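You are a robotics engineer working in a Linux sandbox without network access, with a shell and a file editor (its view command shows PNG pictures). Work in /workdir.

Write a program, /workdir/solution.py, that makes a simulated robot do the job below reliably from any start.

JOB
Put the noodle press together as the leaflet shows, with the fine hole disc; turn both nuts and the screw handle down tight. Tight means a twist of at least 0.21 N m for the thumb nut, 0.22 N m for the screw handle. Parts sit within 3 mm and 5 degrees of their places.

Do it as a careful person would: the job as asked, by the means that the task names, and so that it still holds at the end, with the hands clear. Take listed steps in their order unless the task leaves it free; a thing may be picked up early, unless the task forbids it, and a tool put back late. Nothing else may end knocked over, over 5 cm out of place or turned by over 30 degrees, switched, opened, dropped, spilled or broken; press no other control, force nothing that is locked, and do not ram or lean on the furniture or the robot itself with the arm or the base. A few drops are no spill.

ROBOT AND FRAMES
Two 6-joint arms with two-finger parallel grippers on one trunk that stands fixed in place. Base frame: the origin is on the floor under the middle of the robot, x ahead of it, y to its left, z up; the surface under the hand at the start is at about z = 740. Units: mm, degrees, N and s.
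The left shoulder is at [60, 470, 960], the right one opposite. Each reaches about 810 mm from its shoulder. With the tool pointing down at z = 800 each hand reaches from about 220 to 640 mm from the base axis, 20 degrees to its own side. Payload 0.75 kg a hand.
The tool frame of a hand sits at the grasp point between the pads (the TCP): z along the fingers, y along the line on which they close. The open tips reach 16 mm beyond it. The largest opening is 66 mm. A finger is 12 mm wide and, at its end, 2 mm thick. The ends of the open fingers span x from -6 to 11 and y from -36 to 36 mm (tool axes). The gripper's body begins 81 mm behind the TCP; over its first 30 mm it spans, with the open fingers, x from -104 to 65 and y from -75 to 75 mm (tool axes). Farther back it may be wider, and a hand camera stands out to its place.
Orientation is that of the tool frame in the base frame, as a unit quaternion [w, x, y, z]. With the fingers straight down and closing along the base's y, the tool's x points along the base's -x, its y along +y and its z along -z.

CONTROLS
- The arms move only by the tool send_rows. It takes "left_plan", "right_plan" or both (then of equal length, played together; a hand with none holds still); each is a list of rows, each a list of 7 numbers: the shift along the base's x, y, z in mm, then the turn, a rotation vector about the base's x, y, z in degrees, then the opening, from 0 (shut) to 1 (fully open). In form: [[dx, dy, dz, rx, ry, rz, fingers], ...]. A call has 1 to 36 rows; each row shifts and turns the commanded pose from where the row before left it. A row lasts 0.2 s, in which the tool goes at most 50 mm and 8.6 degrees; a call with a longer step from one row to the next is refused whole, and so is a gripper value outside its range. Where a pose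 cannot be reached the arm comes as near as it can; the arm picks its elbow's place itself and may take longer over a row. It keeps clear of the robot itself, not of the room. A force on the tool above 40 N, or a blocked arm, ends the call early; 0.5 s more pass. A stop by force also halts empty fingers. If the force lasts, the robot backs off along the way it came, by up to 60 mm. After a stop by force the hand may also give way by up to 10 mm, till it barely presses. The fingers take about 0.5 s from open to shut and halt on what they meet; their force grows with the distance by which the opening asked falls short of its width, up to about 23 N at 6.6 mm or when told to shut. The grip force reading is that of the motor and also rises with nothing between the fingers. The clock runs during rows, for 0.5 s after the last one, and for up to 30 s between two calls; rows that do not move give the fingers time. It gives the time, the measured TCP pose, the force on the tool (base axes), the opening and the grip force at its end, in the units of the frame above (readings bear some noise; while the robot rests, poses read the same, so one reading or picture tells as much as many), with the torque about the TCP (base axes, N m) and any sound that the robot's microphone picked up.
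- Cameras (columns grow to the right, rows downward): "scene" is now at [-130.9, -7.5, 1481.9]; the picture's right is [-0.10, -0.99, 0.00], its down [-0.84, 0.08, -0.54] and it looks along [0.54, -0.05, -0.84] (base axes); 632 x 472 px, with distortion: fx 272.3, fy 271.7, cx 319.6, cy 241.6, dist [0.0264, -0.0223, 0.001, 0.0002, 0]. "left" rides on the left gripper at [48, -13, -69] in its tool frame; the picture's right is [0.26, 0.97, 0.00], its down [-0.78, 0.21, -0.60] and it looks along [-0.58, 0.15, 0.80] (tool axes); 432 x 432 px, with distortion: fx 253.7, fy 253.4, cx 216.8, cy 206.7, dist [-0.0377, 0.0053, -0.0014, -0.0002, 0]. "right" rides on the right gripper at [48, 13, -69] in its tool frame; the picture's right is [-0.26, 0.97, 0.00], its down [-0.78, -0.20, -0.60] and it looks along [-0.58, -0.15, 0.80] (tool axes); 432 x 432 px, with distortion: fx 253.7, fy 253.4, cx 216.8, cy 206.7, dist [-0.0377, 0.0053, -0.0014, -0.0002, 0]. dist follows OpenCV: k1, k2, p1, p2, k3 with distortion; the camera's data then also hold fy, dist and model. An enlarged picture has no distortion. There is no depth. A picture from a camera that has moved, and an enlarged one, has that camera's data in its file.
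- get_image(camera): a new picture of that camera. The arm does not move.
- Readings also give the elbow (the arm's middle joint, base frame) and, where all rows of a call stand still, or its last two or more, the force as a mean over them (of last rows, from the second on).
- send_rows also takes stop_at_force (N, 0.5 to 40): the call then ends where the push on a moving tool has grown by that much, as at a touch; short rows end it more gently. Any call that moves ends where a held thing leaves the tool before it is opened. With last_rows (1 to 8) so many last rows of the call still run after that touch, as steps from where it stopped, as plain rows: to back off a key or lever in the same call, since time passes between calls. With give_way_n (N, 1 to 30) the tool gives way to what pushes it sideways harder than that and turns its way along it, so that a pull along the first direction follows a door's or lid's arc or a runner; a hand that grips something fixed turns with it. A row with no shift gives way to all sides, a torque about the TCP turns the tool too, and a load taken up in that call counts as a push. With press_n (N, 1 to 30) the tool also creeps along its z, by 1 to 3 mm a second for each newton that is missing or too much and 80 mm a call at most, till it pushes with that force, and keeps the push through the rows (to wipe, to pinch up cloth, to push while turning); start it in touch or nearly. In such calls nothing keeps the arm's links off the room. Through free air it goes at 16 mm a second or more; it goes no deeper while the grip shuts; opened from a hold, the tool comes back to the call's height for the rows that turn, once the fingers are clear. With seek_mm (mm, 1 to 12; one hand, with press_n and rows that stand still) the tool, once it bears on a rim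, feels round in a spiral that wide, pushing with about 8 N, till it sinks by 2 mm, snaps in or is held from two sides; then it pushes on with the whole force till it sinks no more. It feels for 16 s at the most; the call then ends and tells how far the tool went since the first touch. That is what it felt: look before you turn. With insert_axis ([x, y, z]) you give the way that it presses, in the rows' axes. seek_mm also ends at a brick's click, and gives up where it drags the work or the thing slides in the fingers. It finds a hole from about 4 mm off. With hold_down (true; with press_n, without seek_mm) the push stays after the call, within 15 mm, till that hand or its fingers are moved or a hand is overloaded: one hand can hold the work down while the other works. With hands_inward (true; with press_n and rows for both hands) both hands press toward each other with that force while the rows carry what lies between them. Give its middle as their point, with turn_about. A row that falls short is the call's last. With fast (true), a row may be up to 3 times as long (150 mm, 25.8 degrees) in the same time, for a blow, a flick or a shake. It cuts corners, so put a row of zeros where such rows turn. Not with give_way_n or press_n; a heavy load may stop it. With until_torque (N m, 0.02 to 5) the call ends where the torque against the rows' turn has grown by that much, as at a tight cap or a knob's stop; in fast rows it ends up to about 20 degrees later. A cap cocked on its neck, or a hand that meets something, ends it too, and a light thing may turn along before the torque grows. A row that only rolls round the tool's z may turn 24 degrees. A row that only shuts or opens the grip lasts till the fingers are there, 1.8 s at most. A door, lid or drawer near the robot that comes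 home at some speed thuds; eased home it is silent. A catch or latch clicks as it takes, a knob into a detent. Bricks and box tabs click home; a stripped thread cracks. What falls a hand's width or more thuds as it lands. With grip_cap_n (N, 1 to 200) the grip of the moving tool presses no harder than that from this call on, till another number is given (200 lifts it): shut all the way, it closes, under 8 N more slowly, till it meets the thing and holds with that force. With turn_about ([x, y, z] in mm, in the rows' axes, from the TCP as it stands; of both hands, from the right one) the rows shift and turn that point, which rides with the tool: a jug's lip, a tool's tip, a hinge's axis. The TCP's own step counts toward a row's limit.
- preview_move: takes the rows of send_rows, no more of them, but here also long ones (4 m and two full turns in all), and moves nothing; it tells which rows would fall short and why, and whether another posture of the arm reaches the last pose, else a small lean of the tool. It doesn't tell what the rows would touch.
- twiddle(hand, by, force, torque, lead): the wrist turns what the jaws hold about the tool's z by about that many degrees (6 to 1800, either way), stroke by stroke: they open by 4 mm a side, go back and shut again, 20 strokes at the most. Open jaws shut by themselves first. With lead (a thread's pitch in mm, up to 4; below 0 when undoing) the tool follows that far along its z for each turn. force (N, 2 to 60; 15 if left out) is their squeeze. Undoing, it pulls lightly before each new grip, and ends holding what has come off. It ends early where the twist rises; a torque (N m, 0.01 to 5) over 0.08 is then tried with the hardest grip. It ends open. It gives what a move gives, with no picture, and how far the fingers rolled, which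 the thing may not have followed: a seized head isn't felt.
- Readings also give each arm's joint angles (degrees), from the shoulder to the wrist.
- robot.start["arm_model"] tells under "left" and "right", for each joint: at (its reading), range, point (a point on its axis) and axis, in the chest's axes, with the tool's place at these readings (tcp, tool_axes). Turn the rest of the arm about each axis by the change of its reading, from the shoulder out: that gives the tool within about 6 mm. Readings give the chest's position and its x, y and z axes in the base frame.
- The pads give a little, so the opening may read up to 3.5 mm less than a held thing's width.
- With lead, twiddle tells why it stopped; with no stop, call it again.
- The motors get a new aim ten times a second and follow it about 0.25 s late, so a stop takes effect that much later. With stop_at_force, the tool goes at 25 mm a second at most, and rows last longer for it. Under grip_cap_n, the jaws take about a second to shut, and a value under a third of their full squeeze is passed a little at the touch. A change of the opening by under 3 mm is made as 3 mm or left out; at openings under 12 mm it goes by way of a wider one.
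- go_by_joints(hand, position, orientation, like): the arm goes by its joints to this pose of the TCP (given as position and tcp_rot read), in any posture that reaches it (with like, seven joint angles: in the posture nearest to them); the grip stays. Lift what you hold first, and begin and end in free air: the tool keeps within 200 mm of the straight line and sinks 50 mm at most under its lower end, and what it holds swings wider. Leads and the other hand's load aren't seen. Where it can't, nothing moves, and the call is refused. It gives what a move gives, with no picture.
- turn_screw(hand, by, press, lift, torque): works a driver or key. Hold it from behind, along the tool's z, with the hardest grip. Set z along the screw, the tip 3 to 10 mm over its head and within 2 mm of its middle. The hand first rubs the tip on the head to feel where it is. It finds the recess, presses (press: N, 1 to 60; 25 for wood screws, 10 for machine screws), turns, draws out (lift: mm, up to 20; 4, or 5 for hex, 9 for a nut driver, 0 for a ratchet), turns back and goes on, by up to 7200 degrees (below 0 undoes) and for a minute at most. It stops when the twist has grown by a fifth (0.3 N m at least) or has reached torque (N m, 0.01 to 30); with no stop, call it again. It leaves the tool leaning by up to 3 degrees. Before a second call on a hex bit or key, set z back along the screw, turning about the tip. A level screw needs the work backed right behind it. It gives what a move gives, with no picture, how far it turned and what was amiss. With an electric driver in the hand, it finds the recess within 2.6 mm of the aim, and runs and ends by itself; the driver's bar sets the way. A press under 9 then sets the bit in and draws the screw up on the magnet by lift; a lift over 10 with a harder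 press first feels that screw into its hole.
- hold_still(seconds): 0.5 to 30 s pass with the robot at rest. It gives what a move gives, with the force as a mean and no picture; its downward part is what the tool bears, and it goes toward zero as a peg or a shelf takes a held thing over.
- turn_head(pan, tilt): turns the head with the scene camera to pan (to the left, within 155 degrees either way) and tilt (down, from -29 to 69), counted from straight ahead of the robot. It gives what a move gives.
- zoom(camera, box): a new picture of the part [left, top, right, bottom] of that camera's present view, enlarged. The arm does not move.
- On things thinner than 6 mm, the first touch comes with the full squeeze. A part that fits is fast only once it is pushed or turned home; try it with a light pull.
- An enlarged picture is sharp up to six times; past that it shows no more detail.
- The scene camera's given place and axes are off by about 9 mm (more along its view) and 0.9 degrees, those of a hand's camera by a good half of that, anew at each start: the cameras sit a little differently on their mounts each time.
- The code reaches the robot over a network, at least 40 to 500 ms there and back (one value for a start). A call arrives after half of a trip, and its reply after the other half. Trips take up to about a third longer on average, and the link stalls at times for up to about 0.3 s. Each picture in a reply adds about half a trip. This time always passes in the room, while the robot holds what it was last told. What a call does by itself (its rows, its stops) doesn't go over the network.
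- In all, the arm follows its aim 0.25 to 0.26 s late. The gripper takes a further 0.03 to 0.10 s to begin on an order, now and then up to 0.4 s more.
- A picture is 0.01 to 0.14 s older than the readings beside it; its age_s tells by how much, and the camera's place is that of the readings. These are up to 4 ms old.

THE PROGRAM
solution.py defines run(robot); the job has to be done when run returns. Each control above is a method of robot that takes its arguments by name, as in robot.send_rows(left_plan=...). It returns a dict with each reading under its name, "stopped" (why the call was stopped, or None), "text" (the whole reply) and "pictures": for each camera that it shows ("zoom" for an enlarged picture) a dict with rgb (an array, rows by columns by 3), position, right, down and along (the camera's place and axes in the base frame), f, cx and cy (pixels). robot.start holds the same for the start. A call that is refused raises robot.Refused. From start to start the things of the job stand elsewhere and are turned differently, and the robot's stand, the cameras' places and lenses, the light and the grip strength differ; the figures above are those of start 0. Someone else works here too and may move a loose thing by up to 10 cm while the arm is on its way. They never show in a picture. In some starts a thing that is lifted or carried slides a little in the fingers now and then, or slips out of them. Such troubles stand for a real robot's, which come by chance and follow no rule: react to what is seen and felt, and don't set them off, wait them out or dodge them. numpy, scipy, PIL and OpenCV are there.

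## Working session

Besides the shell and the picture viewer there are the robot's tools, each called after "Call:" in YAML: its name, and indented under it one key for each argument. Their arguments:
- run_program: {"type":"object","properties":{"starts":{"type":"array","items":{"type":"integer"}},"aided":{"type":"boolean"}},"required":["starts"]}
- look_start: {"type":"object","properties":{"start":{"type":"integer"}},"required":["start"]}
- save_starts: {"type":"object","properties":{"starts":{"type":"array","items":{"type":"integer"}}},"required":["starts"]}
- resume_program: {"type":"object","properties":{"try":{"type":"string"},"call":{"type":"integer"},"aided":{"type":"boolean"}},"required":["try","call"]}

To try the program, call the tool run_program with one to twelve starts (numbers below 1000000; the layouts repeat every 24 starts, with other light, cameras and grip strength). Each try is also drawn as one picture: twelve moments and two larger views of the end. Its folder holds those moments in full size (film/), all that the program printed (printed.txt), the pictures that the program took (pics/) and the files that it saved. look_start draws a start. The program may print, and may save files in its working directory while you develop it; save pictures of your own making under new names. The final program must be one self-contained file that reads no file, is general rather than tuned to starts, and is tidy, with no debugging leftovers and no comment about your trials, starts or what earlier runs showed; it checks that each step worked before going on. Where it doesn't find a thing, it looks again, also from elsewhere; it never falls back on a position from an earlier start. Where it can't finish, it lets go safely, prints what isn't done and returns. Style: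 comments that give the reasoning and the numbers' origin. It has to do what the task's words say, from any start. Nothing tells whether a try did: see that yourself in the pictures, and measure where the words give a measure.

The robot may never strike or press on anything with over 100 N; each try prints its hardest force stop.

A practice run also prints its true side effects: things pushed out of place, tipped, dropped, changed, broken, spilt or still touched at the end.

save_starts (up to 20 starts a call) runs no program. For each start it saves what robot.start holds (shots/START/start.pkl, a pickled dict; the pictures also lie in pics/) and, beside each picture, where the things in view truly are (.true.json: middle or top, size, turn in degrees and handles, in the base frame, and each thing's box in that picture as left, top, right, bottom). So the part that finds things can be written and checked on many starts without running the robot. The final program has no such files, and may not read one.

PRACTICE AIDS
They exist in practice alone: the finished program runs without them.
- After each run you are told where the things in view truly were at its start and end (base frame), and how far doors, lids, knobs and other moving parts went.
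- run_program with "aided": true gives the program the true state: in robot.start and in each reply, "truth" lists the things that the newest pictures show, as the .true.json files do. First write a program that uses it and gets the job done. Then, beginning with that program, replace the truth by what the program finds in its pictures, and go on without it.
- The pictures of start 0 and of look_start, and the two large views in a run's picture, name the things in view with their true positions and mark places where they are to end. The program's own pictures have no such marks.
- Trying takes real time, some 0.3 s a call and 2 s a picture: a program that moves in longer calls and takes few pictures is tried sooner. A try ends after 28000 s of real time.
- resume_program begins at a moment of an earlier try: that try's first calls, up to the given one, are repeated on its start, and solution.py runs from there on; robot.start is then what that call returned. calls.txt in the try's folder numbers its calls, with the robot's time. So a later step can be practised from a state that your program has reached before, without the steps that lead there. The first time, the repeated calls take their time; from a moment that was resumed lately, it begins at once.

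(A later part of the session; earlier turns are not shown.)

```bash
cd /workdir; cat src/10_geom.py src/20_shape.py src/30_parts.py
```

```text
import collections
import contextlib
import functools
import itertools

import cv2
import numpy as np
from scipy.spatial import ConvexHull
from scipy.spatial.distance import cdist
from scipy.spatial.transform import Rotation

UP = np.array([0.0, 0.0, 1.0])
TABLE = 740.0  # height of the work surface, from the task


# ---------------------------------------------------------------- poses (4 x 4, mm and degrees)

def rot(vector):
    return cv2.Rodrigues(np.radians(np.asarray(vector, float)))[0]


def turn_of(matrix):
    return Rotation.from_matrix(matrix[:3, :3]).as_rotvec(degrees=True)


def pose(place=(0, 0, 0), turn=(0, 0, 0)):
    out = np.eye(4)
    out[:3, :3] = turn if np.ndim(turn) == 2 else rot(turn)
    out[:3, 3] = place
    return out


def upright(x, y, z, yaw=0.0):
    return pose((x, y, z), (0, 0, yaw))


def spun(angle):
    return upright(0, 0, 0, angle)


def inv(t):
    return pose(-t[:3, :3].T @ t[:3, 3], t[:3, :3].T)


def apply(t, points):
    return np.asarray(points, float) @ t[:3, :3].T + t[:3, 3]


def shifted(t, by):
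    return pose(t[:3, 3] + by, t[:3, :3])


def turned_about(t, point, turn):
    return pose(point, turn) @ shifted(t, -point)


def rating(option):
    """Options are tuples that begin with their cost or merit."""
    return option[0]


def unit(v):
    v = np.asarray(v, float)
    return v / np.maximum(np.linalg.norm(v, axis=-1, keepdims=True), 1e-12)


def norm(v):
    return float(np.linalg.norm(v))


def wrap(angle, period=360.0):
    return (angle + period / 2) % period - period / 2


def bearing(v):
    return float(np.degrees(np.arctan2(v[1], v[0])))


def yaw_of(t):
    return bearing(t[:3, 0])


def swing(a, b):
    """The least turn that takes direction a to direction b."""
    a, b = unit(a), unit(b)
    axis = np.cross(a, b)
    return unit(axis) * np.degrees(np.arctan2(norm(axis), a @ b))


def tilt_of(t):
    return norm(swing(t[:3, 2], UP))


def gap(a, b):
    """Shift and turn, in base axes, from pose a to pose b."""
    return np.r_[b[:3, 3] - a[:3, 3], turn_of(b[:3, :3] @ a[:3, :3].T)]


def nudged(t, by):
    return pose(t[:3, 3] + by[:3], rot(by[3:]) @ t[:3, :3])


def lever(arm):
    """Takes a small shift and turn about one point to the same about a point that lies arm farther."""
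    out = np.eye(6)
    out[:3, 3:] = np.radians(np.cross(np.eye(3), arm)).T
    return out


def both_turned(t):
    return np.kron(np.eye(2), t[:3, :3])


# ---------------------------------------------------------------- shapes: edges to look for, solids that hide them

class Shape:
    """Edge samples and solids of one rigid thing, in its own frame.

    A sample has a point, a tangent, the normals of the two faces that meet there, the radius by which
    the edge is rounded, and weights for when it shows as an outline and as a crease.
    """

    def __init__(self, step=1.5):
        self.step = step
        self.rows = []
        self.cones = np.zeros((0, 6))
        self.hulls = []
        self.group = 0

    def _add(self, points, tangent, n1, n2, radius, outline, crease, smear=0.0):
        self.group += 1
        columns = [points, tangent, n1, n2]
        count = len(points)
        extra = [np.broadcast_to(v, count)[:, None] for v in (radius, outline, crease, smear, self.group)]
        self.rows.append(np.hstack([np.broadcast_to(c, (count, 3)) for c in columns] + extra))

    def _along(self, a, b, count=None):
        a, b = np.asarray(a, float), np.asarray(b, float)
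        count = count or max(2, int(norm(np.round(b - a)) / self.step))
        return a + (b - a) * ((np.arange(count) + 0.5) / count)[:, None]

    def line(self, a, b, n1, n2, radius=0.0, outline=1.0, crease=0.0):
        self._add(self._along(a, b), unit(np.subtract(b, a)), unit(n1), unit(n2), radius, outline, crease)

    def rod(self, a, b, radius, weight=1.0, smear=0.0):
        """The two outlines of a round rod; smear averages the picture along it, over a thread's pitch."""
        for side in (1, -1):
            self._add(self._along(a, b), side * unit(np.subtract(b, a)), 0, 0, radius, weight, 0, smear)

    def circle(self, at, r, z, n1, n2, outline=1.0, crease=0.0, smear=0.0):
        count = max(12, int(2 * np.pi * round(r) / self.step))
        angle = np.arange(count) * 2 * np.pi / count
        out = np.c_[np.cos(angle), np.sin(angle), np.zeros(count)]
        normals = [out * n[0] + UP * n[1] for n in (unit(n1), unit(n2))]
        self._add(out * r + (*at, z), np.cross(UP, out), *normals, 0, outline, crease, smear)

    def turned(self, profile, at=(0, 0), closed=False, ribs=0):
        """A lathed solid. The profile runs anticlockwise in (r, z): (r, z, outline weight, crease weight)."""
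        corners = np.array([p[:2] for p in profile], float)
        ends = np.roll(corners, -1, 0)
        normals = unit((ends - corners)[:, ::-1] * (1, -1))
        last = len(profile) if closed else len(profile) - 1
        for i, (r, z, outline, crease) in enumerate(profile):
            if (closed or 0 < i < last) and (outline or crease):
                self.circle(at, r, z, normals[i - 1], normals[i], outline, crease, ribs and r * 2 * np.pi / ribs)
            if i < last:
                self.cones = np.vstack([self.cones, (*at, r, z, *ends[i])])

    def solid(self, points):
        self.hulls.append(ConvexHull(np.asarray(points, float)).equations)

    def box(self, low, high, radius=0.0, top=0.0, bottom=1.0, sides=0.0):
        """A box with rounded edges; top and sides weigh its creases, bottom its lower outline."""
        low, high = np.add(low, radius, dtype=float), np.subtract(high, radius, dtype=float)
        axes = np.eye(3)
        self.hulls.append(np.r_[np.c_[axes, -high], np.c_[-axes, low]])
        for k in range(3):
            i, j = (k + 1) % 3, (k + 2) % 3
            for si, sj in itertools.product((-1, 1), repeat=2):
                a = low.copy()
                a[i], a[j] = (low, high)[si > 0][i], (low, high)[sj > 0][j]
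                b = a.copy()
                b[k] = high[k]
                below = k < 2 and a[2] == low[2]
                self.line(a, b, si * axes[i], sj * axes[j], radius, bottom if below else 1.0,
                          sides if k == 2 else 0.0 if below else top)

    def done(self):
        rows = np.vstack(self.rows)
        self.point, self.tangent, self.n1, self.n2 = (rows[:, i:i + 3] for i in (0, 3, 6, 9))
        self.radius, self.outline, self.crease, self.smear, self.group = rows[:, 12:].T
        self.smooth = ~self.n1.any(1)
        low = (self.point - self.radius[:, None]).min(0)
        high = (self.point + self.radius[:, None]).max(0)
        self.middle, self.size = (low + high) / 2, norm(high - low)
        return self

    def edges(self, eye, which=slice(None)):
        """Where the samples lie as seen from eye, their weights, and a way out of the solid from each."""
        point, n1, n2 = self.point[which], self.n1[which], self.n2[which]
        radius, smooth = self.radius[which], self.smooth[which]
        view = unit(eye - point)
        side = unit(np.cross(self.tangent[which], view))
        side *= np.where(smooth | ((side * (n1 + n2)).sum(1) > 0), 1, -1)[:, None]
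        # A sight line grazes a round edge a little before its middle.
        across = np.linalg.norm(np.cross(self.tangent[which], eye - point), axis=1)
        lead = np.clip(radius / np.maximum(across, 1e-6), 0, 0.9)[:, None]
        toward = unit(view - self.tangent[which] * (view * self.tangent[which]).sum(1, keepdims=True))
        side = side * np.sqrt(1 - lead ** 2) + toward * lead
        f1, f2 = (n1 * view).sum(1), (n2 * view).sum(1)
        outline = smooth | (f1 * f2 < 0)
        crease = (f1 > 0.03) & (f2 > 0.03)
        out = np.where(outline[:, None], side, unit(n1 + n2))
        weight = np.where(outline, self.outline[which], np.where(crease, self.crease[which], 0))
        return point + out * radius[:, None], weight, out

    def hides(self, points, eye):
        """Whether this shape lies between each of the points and the eye (all in its own frame)."""
        ray = eye - points
        hit = np.zeros(len(points), bool)
        with np.errstate(divide="ignore", invalid="ignore"):
            for planes in self.hulls:
                rate = ray @ planes[:, :3].T
                t = -(points @ planes[:, :3].T + planes[:, 3]) / np.where(rate == 0, 1e-12, rate)
                enter = np.where(rate < 0, t, 0).max(1).clip(0)
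                hit |= enter < np.where(rate >= 0, t, 1).min(1).clip(None, 1)
            if len(self.cones):
                cx, cy, r0, z0, r1, z1 = self.cones.T
                x, y, z = points[:, :1] - cx, points[:, 1:2] - cy, points[:, 2:]
                dx, dy, dz = ray[:, :1], ray[:, 1:2], ray[:, 2:]
                flat = abs(z1 - z0) < 1e-6
                t = (z0 - z) / dz
                r = np.hypot(x + t * dx, y + t * dy)
                hit |= (flat & (t > 0) & (t < 1) & ((r - r0) * (r - r1) < 0)).any(1)
                slope = np.where(flat, 0, (r1 - r0) / np.where(flat, 1, z1 - z0))
                r, dr = r0 + slope * (z - z0), slope * dz
                a, b, c = dx * dx + dy * dy - dr * dr, x * dx + y * dy - r * dr, x * x + y * y - r * r
                root = np.sqrt(b * b - a * c)
                for t in ((-b - root) / a, (-b + root) / a):
                    height = z + t * dz
                    hit |= (~flat & (t > 0) & (t < 1) & ((height - z0) * (height - z1) < 0)).any(1)
        return hit


class Balls:
    """A rough outline of an arm, for what it hides."""

    def __init__(self, balls):
        self.balls, self.middle = balls, balls[:, :3].mean(0)
        self.size = 2 * (np.linalg.norm(balls[:, :3] - self.middle, axis=1) + balls[:, 3]).max()

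    def hides(self, points, eye):
        ray, centres = points - eye, self.balls[:, :3] - eye
        along = unit(ray) @ centres.T
        within = (centres ** 2).sum(1) - along ** 2 < self.balls[:, 3] ** 2
        return (within & (along > 0) & (along < np.linalg.norm(ray, axis=1)[:, None])).any(1)


# ---------------------------------------------------------------- the things of the job (sizes measured in pictures)

def can(r, z0, z1, x=0.0, wall=np.inf):
    """A block of bulk, for keeping clear: centre, half sizes, corner radius, wall thickness."""
    return x, 0, (z0 + z1) / 2, 0, 0, (z1 - z0) / 2, r, wall


def slab(low, high):
    return (*np.add(low, high) / 2, *np.subtract(high, low) / 2, 0, np.inf)


def ring_of(r, z, count=8, x=0.0):
    angle = np.arange(count) * 2 * np.pi / count
    return np.c_[x + r * np.cos(angle), r * np.sin(angle), np.full(count, z)]


def grid(xs, ys, zs):
    return np.array(list(itertools.product(xs, ys, zs)), float)


class Kind:
    """A kind of thing: its edges, its bulk, spots that show its colour, the turn after which it looks the same
    (0 for a round thing), how it lies on the table, by how many degrees it may lie tipped after a fall, and
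    the colours that it shows when upside down, if these are others."""

    def __init__(self, name, shape, bulk, spots, period=0, rest=pose(), falls=(), underside=()):
        self.name, self.shape, self.period, self.rest = name, shape.done(), period, rest
        self.spots, self.underside = list(spots.items()), underside or list(spots.items())
        self.bulk = np.array(bulk, float)
        self.balls = np.vstack([self._skin(*block) for block in self.bulk])
        self.lies = [spun(yaw) @ rest for yaw in range(0, max(period, 1), 6)]
        self.fallen = [spun(yaw) @ self.tipped(angle) for angle in falls
                       for yaw in (range(0, 360, 10) if angle < 180 else range(0, max(period, 1), 6))]

    def tipped(self, angle):
        turn = pose(turn=(angle, 0, 0))
        x, y, _ = apply(turn, self.shape.middle)
        return shifted(turn, (-x, -y, -apply(turn, self.balls[:, :3])[:, 2].min()))

    @staticmethod
    def _skin(x, y, z, hx, hy, hz, r, _):
        """Points (as balls of no radius) on the outside of one block."""
        def steps(half):
            return np.linspace(-half, half, int(half / 9) + 2)
        if r:
            points = np.vstack([ring_of(r, h, int(r / 3) + 6) for h in steps(hz)])
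        else:
            points = grid(steps(hx), steps(hy), steps(hz))
        return np.c_[points + (x, y, z), np.zeros(len(points))]

    def lying(self, x, y, yaw=0.0):
        return upright(x, y, TABLE, yaw) @ self.rest


BASE_TOP, LEDGE, RING_TOP, BAR_SEAT, NUT_SEAT, BOSS_TOP, STUD_TOP = 14.0, 75.0, 90.0, 190.0, 204.0, 212.0, 220.0
STUD = 75.0  # from the frame's middle to a post
STAND_TOP = 12.0  # each disc is laid out on a stand
HANDLE = (0, 0, 90)  # the middle of the screw's handle, from its tip


def frame_kind():
    s, bulk = Shape(), [slab((-95, -65, 0), (95, 65, BASE_TOP)), can(33, 70, RING_TOP, wall=5)]
    s.box((-95, -65, -1), (95, 65, BASE_TOP), 5.5, bottom=0.5)
    for x in (-STUD, STUD):
        s.rod((x, 0, 21), (x, 0, 190), 7)
        s.rod((x, 0, 191), (x, 0, 218), 3.7, 0.6, 2.5)
        s.turned([(11, 12, 0, 0), (11, 18, 0.3, 0), (7, 20, 0, 0), (7, 190, 1, 0.3), (3.6, 190, 0, 0),
                  (3.6, 219, 0, 0), (3.3, STUD_TOP, 1, 0.3), (0, STUD_TOP, 0, 0)], (x, 0))
        near, far = sorted(np.sign(x) * np.array([31, 86]))
        s.box((near, -11, 70), (far, 11, 82), 2)
        bulk += [can(7, 12, 190, x), can(4, 190, STUD_TOP, x), can(11, 12, 18, x), slab((near, -11, 70), (far, 11, 82))]
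    s.turned([(19, 70, 1, 0), (33, 70, 1, 0), (33, RING_TOP, 1, 0.5), (28.4, RING_TOP, 1, 0.5), (26.3, LEDGE, 0, 0.3),
              (19, LEDGE, 1, 0.3)], closed=True)
    s.rod((0, 0, 70), (0, 0, RING_TOP), 33)
    return Kind("frame", s, bulk, {"green": grid((-85, -45, 0, 45, 85), (-55, -30, 30, 55), [BASE_TOP])}, 180)


def dish_kind():
    s = Shape()
    s.turned([(0, 0, 0, 0), (41.4, 0, 1, 0), (50.35, 16.1, 1, 0), (50.5, 17, 1, 0.5), (47.35, 17, 1, 1),
              (40.6, 1.2, 0, 1), (0, 1.2, 0, 0)])
    return Kind("dish", s, [can(50.3, 0, 17, wall=9)], {"grey": np.r_[ring_of(44, 9, 12), ring_of(20, 1)]})


def disc_kind():
    s = Shape(1.0)
    s.turned([(0, 0, 0, 0), (23.7, 0, 1, 0), (25.5, 1.8, 1, 0), (25.5, 2.4, 1, 0), (24.9, 3, 1, 0), (0, 3, 0, 0)])
    return Kind("disc", s, [can(25.5, 0, 3)], {"brass": ring_of(21.5, 3, 12)})


def stand_kind():
    s = Shape()
    s.turned([(0, 0, 0, 0), (15, 0, 1, 0), (15, STAND_TOP, 1, 0), (0, STAND_TOP, 0, 0)])
    return Kind("stand", s, [can(15, 0, STAND_TOP)], {})


def barrel_kind():
    s = Shape()
    s.turned([(21.5, 0, 1, 0), (24, 0, 1, 0), (25, 1, 1, 0), (25, 58.5, 1, 0), (23.5, 60, 1, 0), (21.5, 60, 1, 1)],
             closed=True)
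    s.rod((0, 0, 2), (0, 0, 58), 25)
    return Kind("barrel", s, [can(25, 0, 60, wall=3.5)], {"brass": np.r_[ring_of(20, 8), ring_of(20, 28)]},
                falls=[90])


def piston_kind():
    s = Shape(1.0)
    s.turned([(0, 0, 0, 0), (19.9, 0, 1, 0), (20.9, 1, 1, 0), (20.9, 19, 1, 0), (19.9, 20, 1, 0), (8.9, 20, 0, 0.4),
              (8.9, 74, 1, 0), (7.9, 75, 1, 0.3), (0, 75, 0, 0)])
    s.rod((0, 0, 2), (0, 0, 18), 20.9)
    s.rod((0, 0, 20), (0, 0, 73), 8.9)
    return Kind("piston", s, [can(20.9, 0, 20), can(8.9, 20, 75)],
                {"grey": np.r_[ring_of(16, 10), grid((0,), (0,), (35, 45, 55, 65))]}, falls=[102])


def bar_kind():
    s = Shape()
    s.box((-92, -15, 0), (92, 15, 14), 0.2, top=0.3, bottom=0.6)
    for x in (-STUD, STUD):
        s.circle((x, 0), 4.75, 14, (0, 1), (-1, 0), 1, 1)
    for x, r in ((-STUD, 4.75), (0, 6.4), (STUD, 4.75)):
        s.circle((x, 0), r, 0, (0, -1), (-1, 0), 1, 1)
    s.turned([(14, 14, 0, 1), (14, 22, 1, 0.3), (8.4, 22, 1, 0.5), (6.4, 20, 0, 0), (0, 20, 0, 0)])
    s.rod((0, 0, 15), (0, 0, 21), 14)
    paint = grid((-86, -60, -45, -30, 30, 45, 60, 86), (-8, 8), (8,))
    return Kind("bar", s, [slab((-92, -15, 0), (92, 15, 14)), can(14, 14, 22)], {"green": paint, "brass": ring_of(11, 22, 6)},
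                180, falls=[180], underside=[("green", paint), ("green", ring_of(10, 0, 6))])


def nut_kind():
    s = Shape(0.8)
    # The rim is scalloped, so the hole's sharp edge counts for more.
    s.turned([(4.3, 0, 2, 2), (9, 0, 0.2, 0.5), (9, 4, 0, 0.5), (13.6, 4, 0.6, 0), (14.83, 5.2, 0.6, 0),
              (14.83, 14.6, 0.6, 0), (13.6, 16, 0.6, 0), (4.3, 16, 2, 2)], closed=True, ribs=18)
    s.rod((0, 0, 5.2), (0, 0, 14.6), 14.9)
    return Kind("nut", s, [can(15, 4, 16), can(9, 0, 4)], {"brass": ring_of(10, 13)}, falls=[90, 180])


def screw_kind():
    s = Shape(1.0)
    s.box((-31, -9, 81), (31, 9, 99), 6)
    s.turned([(0, 0, 0, 0), (4, 0, 1, 0), (5, 1.5, 0, 0), (5, 57, 0, 0), (11, 57, 1, 0.5), (11, 63, 1, 0.5),
              (7, 63, 0, 0.3), (7, 83, 0, 0)])
    s.rod((0, 0, 3), (0, 0, 55), 5.56, 0.6, 4)
    s.rod((0, 0, 57), (0, 0, 63), 11)
    s.rod((0, 0, 63), (0, 0, 81), 7)
    # Lying, it rests on collar and handle, so its tip points 3 degrees up.
    return Kind("screw", s, [can(6, 0, 57), can(11, 57, 63), can(7, 63, 81), slab((-31, -9, 81), (31, 9, 99))],
                {"red": grid((-24, -12, 0, 12, 24), (0,), (87, 93)), "grey": grid((0,), (0,), (10, 25, 40, 60))},
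                360, pose((0, 60, 14.1), (93, 0, 0)))


def block_kind():
    s = Shape()
    s.box((-20, -20, 0), (20, 20, 58), 0.3, top=0.4, sides=0.3)
    s.circle((0, 0), 7.5, 58, (0, 1), (-1, 0), 1, 1)
    return Kind("block", s, [slab((-20, -20, 0), (20, 20, 58))],
                {"brass": np.r_[ring_of(15, 58), ring_of(15, 12)]}, 90)


def leaflet_kind():
    """The leaning board, in its own plane: its rim, the printed grid and the dark view from above."""
    s = Shape(4.0)
    s.box((-210, 0, -2), (210, 302, 0), top=1.0)
    lines = [((x, 7), (x, 271)) for x in np.linspace(-201, 201, 6)] + [((-201, y), (201, y)) for y in (7, 139, 271)]
    patch = [(123.4, 38.7), (196.3, 38.7), (196.3, 87.8), (123.4, 87.8)]
    for weight, edges in ((0.4, lines), (1.0, zip(patch, patch[1:] + patch[:1]))):
        for a, b in edges:
            s.line((*a, 0), (*b, 0), UP, UP, 0, 0, weight)
    return Kind("leaflet", s, [slab((-210, 0, -25), (210, 302, 0))], {"green": grid((130, 142, 178, 190), (44, 82), (0,))},
                360, pose((0, -94, 1), (61, 0, 0)))


FRAME, DISH, DISC, STAND, BARREL, PISTON, BAR, NUT, SCREW, BLOCK, LEAFLET = (make() for make in (
    frame_kind, dish_kind, disc_kind, stand_kind, barrel_kind, piston_kind, bar_kind, nut_kind, screw_kind,
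    block_kind, leaflet_kind))
LEAFLET.lies = [spun(yaw) @ LEAFLET.rest for yaw in range(-120, -59, 2)]  # it faces the robot


# ---------------------------------------------------------------- the gripper (tool axes)

WIDEST, TIP = 66.0, 16.0


def finger_section(z, opening):
    """x range, inner and outer y of a finger at depth z. The fingers are wedges whose tips meet first."""
    back = TIP - z
    inner = opening / 2 - 0.1 + 0.103 * back
    return -1.8 - 0.371 * back, 8.2 + 0.17 * back, inner, inner + 1.9 + 0.447 * back


def lowest_tip(tool, opening):
    low, high, _, outer = finger_section(TIP, opening)
    return apply(tool, grid((low, high), (-outer, outer), [TIP]))[:, 2].min()


@functools.lru_cache(64)
def jaws(opening):
    """The fingers as the hand's camera sees them."""
    s = Shape(0.7)
    for side in (-1, 1):
        def corner(z, which):
            low, high, inner, outer = finger_section(z, opening)
            x, y = ((high - 0.02 * (TIP - z), inner), (low, inner), (high + 0.02 * (TIP - z) - 0.2, outer), (low, outer))[which]
            return x, side * y, z
        inside, outside, front, back = (0, -side, -0.1), (0, side, 0.35), (1, 0, 0.2), (-1, 0, 0.35)
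        s.line(corner(TIP, 0), corner(-29, 0), inside, front)
        s.line(corner(TIP, 1), corner(-39, 1), inside, back)
        s.line(corner(TIP, 2), corner(-19, 2), outside, front)
        s.line(corner(TIP, 0), corner(TIP, 1), inside, UP)
        s.line(corner(TIP, 0), corner(TIP, 2), front, UP)
        s.solid([corner(z, k) for z in (TIP, -52) for k in range(4)])
        s.solid([corner(z, k) for z in (-36, -75) for k in range(4)]
                + [(30, side * y, -52) for y in finger_section(-52, opening)[2:]])
    return s.done()


@functools.lru_cache(64)
def hand_balls(hand, opening):
    """Balls (x, y, z, radius) that fill the fingers, and those that fill the rest of the hand."""
    fingers = []
    for z in (15, 9, 2, -7, -18, -30, -42, -54, -68):
        low, high, inner, outer = finger_section(max(z, -56), opening)
        r = min((outer - inner) / 2, 1 + (TIP - z) / 4)
        high = 29 if z < -45 else high  # near its root the finger bulges toward the camera
        fingers += [(x, side * (inner + outer) / 2, z, r) for side in (-1, 1)
                    for x in np.linspace(low + 0.7 * r, high - 0.7 * r, 3)]
    body = [(x, y, -95, 17) for x in (-21, 11) for y in np.linspace(-62, 62, 8)]
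    body += [(52, 16 if hand == "right" else -16, -93, 17), (32, 0, -98, 14),  # the hand's camera on its stalk
             (-96, 0, -121, 27), (-80, 0, -138, 27), (-50, 0, -135, 20),  # the housing opposite
             (-8, 0, -130, 38), (0, 0, -165, 33), (0, 0, -200, 38)]
    return np.array(fingers), np.array(body, float)
```

```bash
cd /workdir; cat src/40_fit.py src/50_kin.py src/55_belief.py
```

```text
# ---------------------------------------------------------------- fitting shapes to pictures

def camera_pose(picture):
    axes = np.array([picture["right"], picture["down"], picture["along"]], float).T
    return pose(picture["position"], Rotation.from_matrix(axes).as_matrix())


class View:
    """One picture and the camera that took it."""

    def __init__(self, picture, camera):
        self.rgb = np.ascontiguousarray(picture["rgb"])
        self.f, self.cx, self.cy = picture["f"], picture["cx"], picture["cy"]
        self.camera, self.place = camera, camera.place
        self.height, self.width = self.rgb.shape[:2]
        # The root lifts the contrast in the dark green parts to that of the bright ones.
        self.tone = cv2.GaussianBlur(np.sqrt(self.rgb.astype(np.float32) + 6), (0, 0), 0.7)
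        self._maps = {}

    @property
    def eye(self):
        return self.place[:3, 3]

    def local(self, points):
        return (np.asarray(points, float) - self.eye) @ self.place[:3, :3]

    def project(self, points):
        local = self.local(points)
        return local[..., :2] / np.maximum(local[..., 2:], 1.0) * self.f + (self.cx, self.cy)

    def rates(self, points, about):
        """How the points' pixels change with a shift, and with a turn about the given point (n x 2 x 6)."""
        local = self.local(points)
        flat = np.concatenate([np.tile(np.eye(2), (len(local), 1, 1)), -(local[:, :2] / local[:, 2:])[..., None]], 2)
        shift = flat @ self.place[:3, :3].T * (self.f / local[:, 2])[:, None, None]
        return np.concatenate([shift, np.radians(np.cross((points - about)[:, None], shift))], 2)

    def scale(self, point):
        """Pixels to a millimetre at that point."""
        return self.f / max(self.local(point)[2], 1.0)

    def inside(self, pixel, margin=3):
        return ((pixel > margin) & (pixel < (self.width - 1 - margin, self.height - 1 - margin))).all(-1)

    def sample(self, pixel, image=None):
        pixel = np.asarray(pixel, np.float32)
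        flat = pixel.reshape(len(pixel), -1, 2)
        out = cv2.remap(self.tone if image is None else image, flat, None, cv2.INTER_LINEAR,
                        borderMode=cv2.BORDER_REPLICATE)
        return out.reshape(*pixel.shape[:-1], -1)

    def edge_maps(self, shrink):
        """Edge strength (0 to 255) for eight directions, in a picture shrunk by that factor."""
        if shrink not in self._maps:
            xx = xy = yy = 0
            for channel in range(3):
                small = cv2.resize(self.tone[..., channel], None, fx=1 / shrink, fy=1 / shrink,
                                   interpolation=cv2.INTER_AREA)
                gx, gy = (cv2.Sobel(small, cv2.CV_32F, *d, ksize=3, scale=1 / 8) for d in ((1, 0), (0, 1)))
                xx, xy, yy = xx + gx * gx, xy + gx * gy, yy + gy * gy
            strength, angle = np.sqrt(xx + yy), np.arctan2(2 * xy, xx - yy)
            del small, gx, gy, xx, xy, yy
            # What stands out from its surroundings counts: soft shadows and busy print do not.
            strength /= strength + 0.12 + cv2.GaussianBlur(strength, (0, 0), 3)
            maps = self._maps[shrink] = np.empty((8, *angle.shape), np.uint8)
            for k in range(8):
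                sharp = strength * np.clip(np.cos(angle - np.float32(k * np.pi / 4)), 0, 1) ** 2
                maps[k] = cv2.GaussianBlur(cv2.dilate(sharp, np.ones((3, 3))) + sharp, (0, 0), 0.6) * 127.5
        return self._maps[shrink]

    def edge_window(self, shrink, low, high):
        """The part of the edge maps between these corners, scaled to 1, with faint edges beyond the picture."""
        maps = self.edge_maps(shrink)
        (left, top), (right, bottom) = np.clip([low, high], 0, maps.shape[:0:-1])
        border = (0, 0), (top - low[1], high[1] - bottom), (left - low[0], high[0] - right)
        return np.pad(maps[:, top:bottom, left:right] / np.float32(255), border, constant_values=0.12)


def hidden(points, eye, blockers):
    """Which points lie behind any of the blockers, each a shape and its pose."""
    out = np.zeros(len(points), bool)
    rays = unit(points - eye)
    for shape, place in blockers:
        centre = apply(place, shape.middle) - eye
        near = ~out & (np.linalg.norm(np.cross(rays, centre), axis=1) < shape.size / 2 + 30)
        if near.any():
            back = inv(place)
            out[near] = shape.hides(apply(back, points[near]), apply(back, eye))
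    return out


class Trace:
    """The samples of a shape that one view shows at a pose."""

    def __init__(self, view, shape, place, blockers=(), spacing=4.0, most=500, whole=False):
        self.view, self.shape = view, shape
        eye = apply(inv(place), view.eye)
        points, weight, out = shape.edges(eye)
        world = apply(place, points)
        which = np.flatnonzero((weight > 0) & (view.local(world)[:, 2] > 20)
                               & (whole | view.inside(view.project(world))))
        stride = max(1.0, spacing / (shape.step * view.scale(apply(place, shape.middle))), len(which) / most / 1.5)
        which = which[np.arange(0, len(which) - 0.5, stride).astype(int)]
        lifted = points[which] + 0.35 * out[which]
        seen = ~shape.hides(lifted, eye)
        seen[seen] = ~hidden(apply(place, lifted[seen]), view.eye, blockers)
        self.which, self.weight = which[seen], weight[which[seen]]
        self.points = points[self.which]

    def __len__(self):
        return len(self.which)

    def pixels(self, place):
        """Pixel, unit normal and pixels a millimetre along the edge, for each sample."""
        pixel = self.view.project(apply(place, self.points))
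        along = self.view.project(apply(place, self.points + 0.1 * self.shape.tangent[self.which])) - pixel
        return pixel, unit(along)[:, ::-1] * (1, -1), np.linalg.norm(along, axis=1) * 10

    def directions(self, place):
        """Which of the eight edge maps each sample belongs to."""
        normal = self.pixels(place)[1]
        return np.round(np.arctan2(normal[:, 1], normal[:, 0]) * 8 / np.pi).astype(int) % 8

    def search(self, place, reach):
        """Keeps, for each sample, the four strongest edges within reach pixels across it."""
        self.start, self.normal, density = self.pixels(place)
        across = np.arange(-reach - 2, reach + 2.1, 0.5)
        length = np.maximum(3.0, self.shape.smear[self.which] * density)
        along = self.normal[:, ::-1] * (1, -1) * length[:, None]
        spots = (self.start[:, None, None] + across[None, :, None, None] * self.normal[:, None, None]
                 + np.linspace(-0.4, 0.4, 5)[None, None, :, None] * along[:, None, None])
        profile = self.view.sample(spots).mean(2)
        slope = np.linalg.norm(profile[:, 3:] - profile[:, :-3], axis=2) / 1.5
        left, mid, right = slope[:, :-2], slope[:, 1:-1], slope[:, 2:]
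        peak = np.where((mid > left) & (mid >= right), mid, 0)
        best = np.argsort(-peak, axis=1)[:, :4]
        left, mid, right, peak = (np.take_along_axis(v, best, 1) for v in (left, mid, right, peak))
        self.offset = across[best + 1] + 0.75 + 0.25 * (left - right) / np.minimum(left - 2 * mid + right, -1e-6)
        # A slope of 0.15 a pixel is about twice the grain; the floor under a peak takes soft shading out.
        peak = np.maximum(peak - np.quantile(slope, 0.3, axis=1)[:, None], 0)
        self.strength = peak ** 2 / (peak ** 2 + 0.15 ** 2) * (0.35 + 0.65 * peak / (peak.max(1, keepdims=True) + 1e-6))

    def misfit(self, place, spread):
        """Distance to the likeliest edge, its weight, and how the distance changes with the pose."""
        world = apply(place, self.points)
        moved = ((self.view.project(world) - self.start) * self.normal).sum(1)
        distance = self.offset - moved[:, None]
        likely = self.strength / (1 + (distance / spread) ** 2) ** 2
        best = likely.argmax(1)[:, None]
        distance, likely = (np.take_along_axis(v, best, 1)[:, 0] for v in (distance, likely))
        return distance, likely, (self.normal[:, None] @ self.view.rates(world, place[:3, 3]))[:, 0]


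class Fit:
    """A fitted pose and its covariance. score is the share of the expected edges that were found, count
    their number, and surprise the squared distance from where it was expected, in standard deviations."""

    def __init__(self, place, spread, score=0.0, count=0, surprise=0.0):
        self.place, self.spread, self.score, self.count, self.surprise = place, spread, score, count, surprise

    @property
    def merit(self):
        return self.score * self.count / (self.count + 8) - 0.003 * self.surprise


def refine(view, shape, place, prior, spread, blockers, reach):
    """Moves a shape from place till its edges lie on the picture's, held to prior by the covariance spread."""
    stiffness = np.linalg.inv(spread)
    for reach in [r for r in (14, 9, 5, 3) if r <= reach] + [2, 2]:
        trace = Trace(view, shape, place, blockers)
        if len(trace) < 6:
            return Fit(prior, spread)
        trace.search(place, reach)
        for width in np.geomspace(0.8 * reach, max(0.8, reach / 3), 4):
            distance, likely, rates = trace.misfit(place, width)
            # Neighbouring samples share their errors, so each counts as good to two pixels only.
            weight = trace.weight * likely / max(2.0, width) ** 2
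            info = stiffness + rates.T @ (rates * weight[:, None])
            place = nudged(place, np.linalg.solve(info, stiffness @ gap(place, prior) + rates.T @ (weight * distance)))
    away = gap(prior, place)
    score = np.average(np.minimum(1, 2 * likely), weights=trace.weight)
    return Fit(place, np.linalg.inv(info), score, len(trace), away @ stiffness @ away)


def slide(view, shape, place, blockers, reach):
    """Slides the shape's edges over the picture by up to reach pixels; gives the best scores and shifts."""
    shrink = int(np.clip(round(shape.size * view.scale(apply(place, shape.middle)) / 130), 1, 3))
    trace = Trace(view, shape, place, blockers, spacing=3 * shrink, most=160)
    if len(trace) < 6:
        return []
    span = int(min(reach, view.width / 2) / shrink) + 1
    spots = ((trace.pixels(place)[0] + 0.5) / shrink).astype(int)
    maps = view.edge_window(shrink, spots.min(0) - span, spots.max(0) + span + 1)
    total = np.zeros((2 * span + 1,) * 2, np.float32)
    for (u, v), direction, weight in zip(spots - spots.min(0), trace.directions(place), trace.weight / trace.weight.sum()):
        total += weight * maps[direction, v:v + 2 * span + 1, u:u + 2 * span + 1]
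    peaks = sorted(np.argwhere(total == cv2.dilate(total, np.ones((5, 5)))), key=lambda p: -total[p[0], p[1]])
    return [(total[v, u], (np.array([u, v]) - span) * shrink) for v, u in peaks[:4]]


def locate(view, shape, prior, spread, blockers):
    """The best fit of a shape that is expected at prior, with that covariance."""
    trace = Trace(view, shape, prior, blockers, most=60)
    if len(trace) < 6:
        return Fit(prior, spread)
    rates = view.rates(apply(prior, trace.points), prior[:3, 3])
    mean, root = rates.mean(0), np.linalg.cholesky(spread)
    scatter = mean @ spread @ mean.T + np.eye(2)
    gain = spread @ mean.T @ np.linalg.inv(scatter)
    # Sliding covers the shift in the picture; the greatest change of the outline beyond that needs its own starts.
    _, bends, ways = np.linalg.svd((rates - mean).reshape(-1, 6) @ root / np.sqrt(len(rates)), full_matrices=False)
    starts = []
    for times in (0, -1.6, 1.6) if bends[0] > 3 else (0,):
        place = nudged(prior, times * root @ ways[0])
        for score, shift in slide(view, shape, place, blockers, 4 * np.sqrt(np.trace(scatter)) + 2):
            unlikely = shift @ np.linalg.solve(scatter, shift) + times ** 2
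            starts.append((score - 0.002 * unlikely, nudged(place, gain @ shift)))
    starts.sort(key=lambda start: -start[0])
    fits = [refine(view, shape, place, prior, spread, blockers, 5 + 2 * bends[0])
            for place in [prior] + [place for _, place in starts[:3]]]
    return max(fits, key=lambda fit: fit.merit)


# ---------------------------------------------------------------- kinematics

class Linkage:
    """Closed-form kinematics of one arm. The left arm mirrors the right; its three roll angles are negated."""

    def __init__(self, start, hand):
        model = start["arm_model"][hand]
        points = np.array(model["point"], float)
        self.mirror = np.array([1, 1, 1, 1, 1, 1] if hand == "right" else [-1, 1, 1, -1, 1, -1], float)
        self.shoulder = points[1] + start["chest position"]
        upper = points[3] - points[1]
        self.upper, self.fore = norm(upper), norm(points[5] - points[3])
        self.tool = norm(model["tcp"] - points[5])
        self.crank = np.degrees(np.arctan2(norm(upper[:2]), upper[2])) - model["at"][1]
        self.limits = np.delete(np.array(model["range"], float), 2, 0)

    def chain(self, q):
        """Elbow, wrist and tool pose."""
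        waist = rot((0, 0, q[0]))
        elbow = self.shoulder + waist @ rot((0, q[1] + self.crank, 0)) @ UP * self.upper
        turn = waist @ rot((0, q[1] + q[2], 0))
        wrist = elbow + turn[:, 2] * self.fore
        turn = turn @ rot((0, 0, q[3])) @ rot((0, q[4], 0)) @ rot((0, 0, q[5]))
        return elbow, wrist, pose(wrist + turn[:, 2] * self.tool, turn)

    def forward(self, q):
        return self.chain(q)[2]

    def inverse(self, tool, near=None):
        """The elbow-up joint angles, with the wrist bent forward; None where the arm is too short."""
        x, y, z = tool[:3, 3] - tool[:3, 2] * self.tool - self.shoulder
        out, span = np.hypot(x, y), np.sqrt(x * x + y * y + z * z)
        bend = (span ** 2 - self.upper ** 2 - self.fore ** 2) / (2 * self.upper * self.fore)
        if abs(bend) > 1:
            return None
        bend = np.arccos(bend)
        lean = np.arctan2(out, z) - np.arctan2(self.fore * np.sin(bend), self.upper + self.fore * np.cos(bend))
        q = np.degrees([np.arctan2(y, x), lean, bend, 0, 0, 0]) + (0, -self.crank, self.crank, 0, 0, 0)
        rest = (rot((0, 0, q[0])) @ rot((0, q[1] + q[2], 0))).T @ tool[:3, :3]
        q[3:] = np.degrees([np.arctan2(rest[1, 2], rest[0, 2]), np.arccos(np.clip(rest[2, 2], -1, 1)),
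                            np.arctan2(rest[2, 1], -rest[2, 0])])
        if near is not None:
            q[5] = near[5] + wrap(q[5] - near[5])
        return q


# ---------------------------------------------------------------- what is believed, and how surely

class Belief:
    """One Kalman filter over the poses of all things, the cameras' mounts and the arms' errors.

    The readings are some degrees off, so only pictures tie a hand to a part. Every fit of a shape in a picture
    measures the pose between a camera and a thing, and corrects all that has a share in that pose.
    """

    def __init__(self):
        self.nodes, self.spread = [], np.zeros((0, 0))

    def add(self, node, size):
        self.nodes.append(node)
        self.spread = np.pad(self.spread, (0, size))
        return slice(len(self.spread) - size, len(self.spread))

    def rates(self, node, point):
        """How a node's pose, taken about that point, changes with the whole state."""
        out = np.zeros((6, len(self.spread)))
        while node is not None:
            out[:, node.slots] = lever(point - node.place[:3, 3]) @ node.rates()
            node = node.parent
        return out

    def between(self, node, other):
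        """The same for the pose of one node as seen from another, and the covariance of that pose."""
        point = node.place[:3, 3]
        rates = self.rates(node, point) - self.rates(other, point)
        return rates, rates @ self.spread @ rates.T

    def expect(self, node, camera):
        """As between, plus what a fit errs by of itself: 0.1 % of the distance, and 0.3 % along the sight line."""
        rates, spread = self.between(node, camera)
        sight = node.place[:3, 3] - camera.place[:3, 3]
        spread += np.diag(np.square([0.001 * norm(sight)] * 3 + [0.05] * 3))
        spread[:3, :3] += np.outer(sight, sight) * 0.003 ** 2
        return rates, spread

    def take(self, node, camera, fit):
        rates, spread = self.expect(node, camera)
        gain = self.spread @ rates.T @ np.linalg.inv(spread)
        change = gain @ gap(node.place, fit.place)
        self.spread -= gain @ (spread - fit.spread) @ gain.T
        self.spread = (self.spread + self.spread.T) / 2
        for each in self.nodes:
            each.correct(change[each.slots])


class Node:
    """A pose that is being estimated, relative to its parent (None for the room)."""

    def __init__(self, belief, parent, place, sigma):
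        self.belief, self.slots = belief, belief.add(self, len(sigma))
        self.put(parent, place, sigma)

    @property
    def place(self):
        return self.local if self.parent is None else self.parent.place @ self.local

    def rates(self):
        return np.eye(6) if self.parent is None else both_turned(self.parent.place)

    def correct(self, by):
        self.local = nudged(self.local, by)

    def put(self, parent, place, sigma, about=None):
        """Starts afresh at this pose in the room, from now on going with that parent."""
        self.parent, self.local = parent, place if parent is None else inv(parent.place) @ place
        self.belief.spread[self.slots] = self.belief.spread[:, self.slots] = 0
        self.loosen(sigma, about)

    def loosen(self, sigma, about=None):
        """Allows for a move of that size, along and round the axes of about (by default upright, at the node)."""
        about = pose(self.place[:3, 3]) if about is None else about
        rates = self.rates().T @ lever(self.place[:3, 3] - about[:3, 3]) @ both_turned(about)
        self.belief.spread[self.slots, self.slots] += rates @ np.diag(np.square(sigma)) @ rates.T


def flat(shift, turn=0.0):
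    """The spread of something that stands on a level top."""
    return [shift, shift, 0.1, 0.1, 0.1, turn]


class Thing(Node):
    """raised is the height of what it was laid out on; refuted lists places where a near look did not find it."""

    def __init__(self, belief, kind, name=None, raised=0.0):
        self.kind, self.shape, self.name = kind, kind.shape, name or kind.name
        self.raised, self.refuted, self.moved = raised, [], False
        super().__init__(belief, None, pose(), np.zeros(6))

    @property
    def root(self):
        """The lowest thing of the stack that this one belongs to."""
        return self.parent.root if isinstance(self.parent, Thing) else self

    @property
    def stack(self):
        """Itself and all that it bears."""
        return [self] + [thing for node in self.belief.nodes if isinstance(node, Thing) and node.parent is self
                         for thing in node.stack]

    @property
    def upside_down(self):
        """Whether it lies on its top, or is held from below."""
        return self.local[2, 2] * (1 if isinstance(self.parent, Arm) else -1) > 0.4

    @property
    def outline(self):
        return apply(self.place, self.kind.balls[:, :3])

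    @property
    def middle(self):
        return apply(self.place, self.shape.middle)


class Camera(Node):
    def __init__(self, rig, name, arm, sigma):
        self.rig, self.name, self.arm = rig, name, arm
        picture = rig.last["pictures"][name]
        self.told, self.count = camera_pose(picture), 1
        if arm:
            self.told = inv(arm.read) @ self.told
        super().__init__(rig.belief, arm, arm.place @ self.told if arm else self.told, sigma)
        self.whole = View(picture, self)
        self.size = np.array([self.whole.width, self.whole.height], float)

    def sees(self, points, tool=None):
        """The points' pixels, and which of them are in the picture (with the tool there, if given)."""
        self.whole.place = self.place if tool is None else tool @ self.local
        pixel = self.whole.project(points)
        return pixel, self.whole.inside(pixel, 6) & (self.whole.local(points)[:, 2] > 30)

    def enlarge(self, low, high):
        picture = self.rig.ask("zoom", camera=self.name, box=[float(v) for v in (*low, *high)])["pictures"]["zoom"]
        if self.arm:
            # The arm creeps, and the picture tells the reading of its own moment, more finely than a call does.
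            # The mount that ties the two is the mean over all pictures.
            self.count += 1
            self.told = nudged(self.told, gap(self.told, inv(self.arm.called) @ camera_pose(picture)) / self.count)
            self.arm.note(camera_pose(picture) @ inv(self.told))
        return picture

    def shoot(self, points=None, margin=0.0):
        """A picture, enlarged (which also undistorts it) to show the points with so many mm round them."""
        middle = half = self.size / 2
        if points is not None:
            pixel, shown = self.sees(points)
            if shown.any():
                scale = self.whole.scale(points[shown].mean(0))
                border = margin * scale + 5
                low, high = (pixel.min(0) - border).clip(0, self.size), (pixel.max(0) + border).clip(0, self.size)
                # It is sharp up to six times; and the shapes are not true enough for over 4.5 pixels a millimetre.
                half = half * min(max(((high - low) / self.size).max(), 1 / 6, scale / 4.5), 1)
                middle = ((low + high) / 2).clip(half, self.size - half)
        return View(self.enlarge(middle - half, middle + half), self)

    def panorama(self, points, times=4.5):
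        """One large picture of the points, blended from overlapping enlargements."""
        pixel = self.sees(points)[0]
        low, high = pixel.min(0).clip(0, self.size), pixel.max(0).clip(0, self.size)
        tile = self.size / times
        f, centre = self.whole.f * times, ((self.whole.cx, self.whole.cy) - low) * times
        size = tuple(int(v) for v in (high - low) * times)
        ramps = [np.minimum(np.arange(n), np.arange(n)[::-1]).clip(0, 40) for n in self.size[::-1]]
        feather = np.outer(*ramps).astype(np.float32)[..., None]
        total = np.zeros((*size[::-1], 4), np.float32)
        for corner in itertools.product(*(np.linspace(a, b - t, int((b - a - t) / (0.85 * t)) + 2)
                                          for a, b, t in zip(low, high, tile))):
            picture = self.enlarge(corner, corner + tile)
            scale = f / picture["f"]
            move = np.c_[np.eye(2) * scale, centre - scale * np.array([picture["cx"], picture["cy"]])]
            left, top = move[:, 2].clip(0).astype(int)
            part = total[top:top + len(feather) + 20, left:left + len(feather[0]) + 20]
            move[:, 2] -= left, top
            part += cv2.warpAffine(np.dstack([picture["rgb"] * feather, feather]), move, part.shape[1::-1])
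        total[..., :3] /= np.maximum(total[..., 3:], 1e-3)
        return View(dict(rgb=total[..., :3].astype(np.uint8), f=f, cx=centre[0], cy=centre[1]), self)
```

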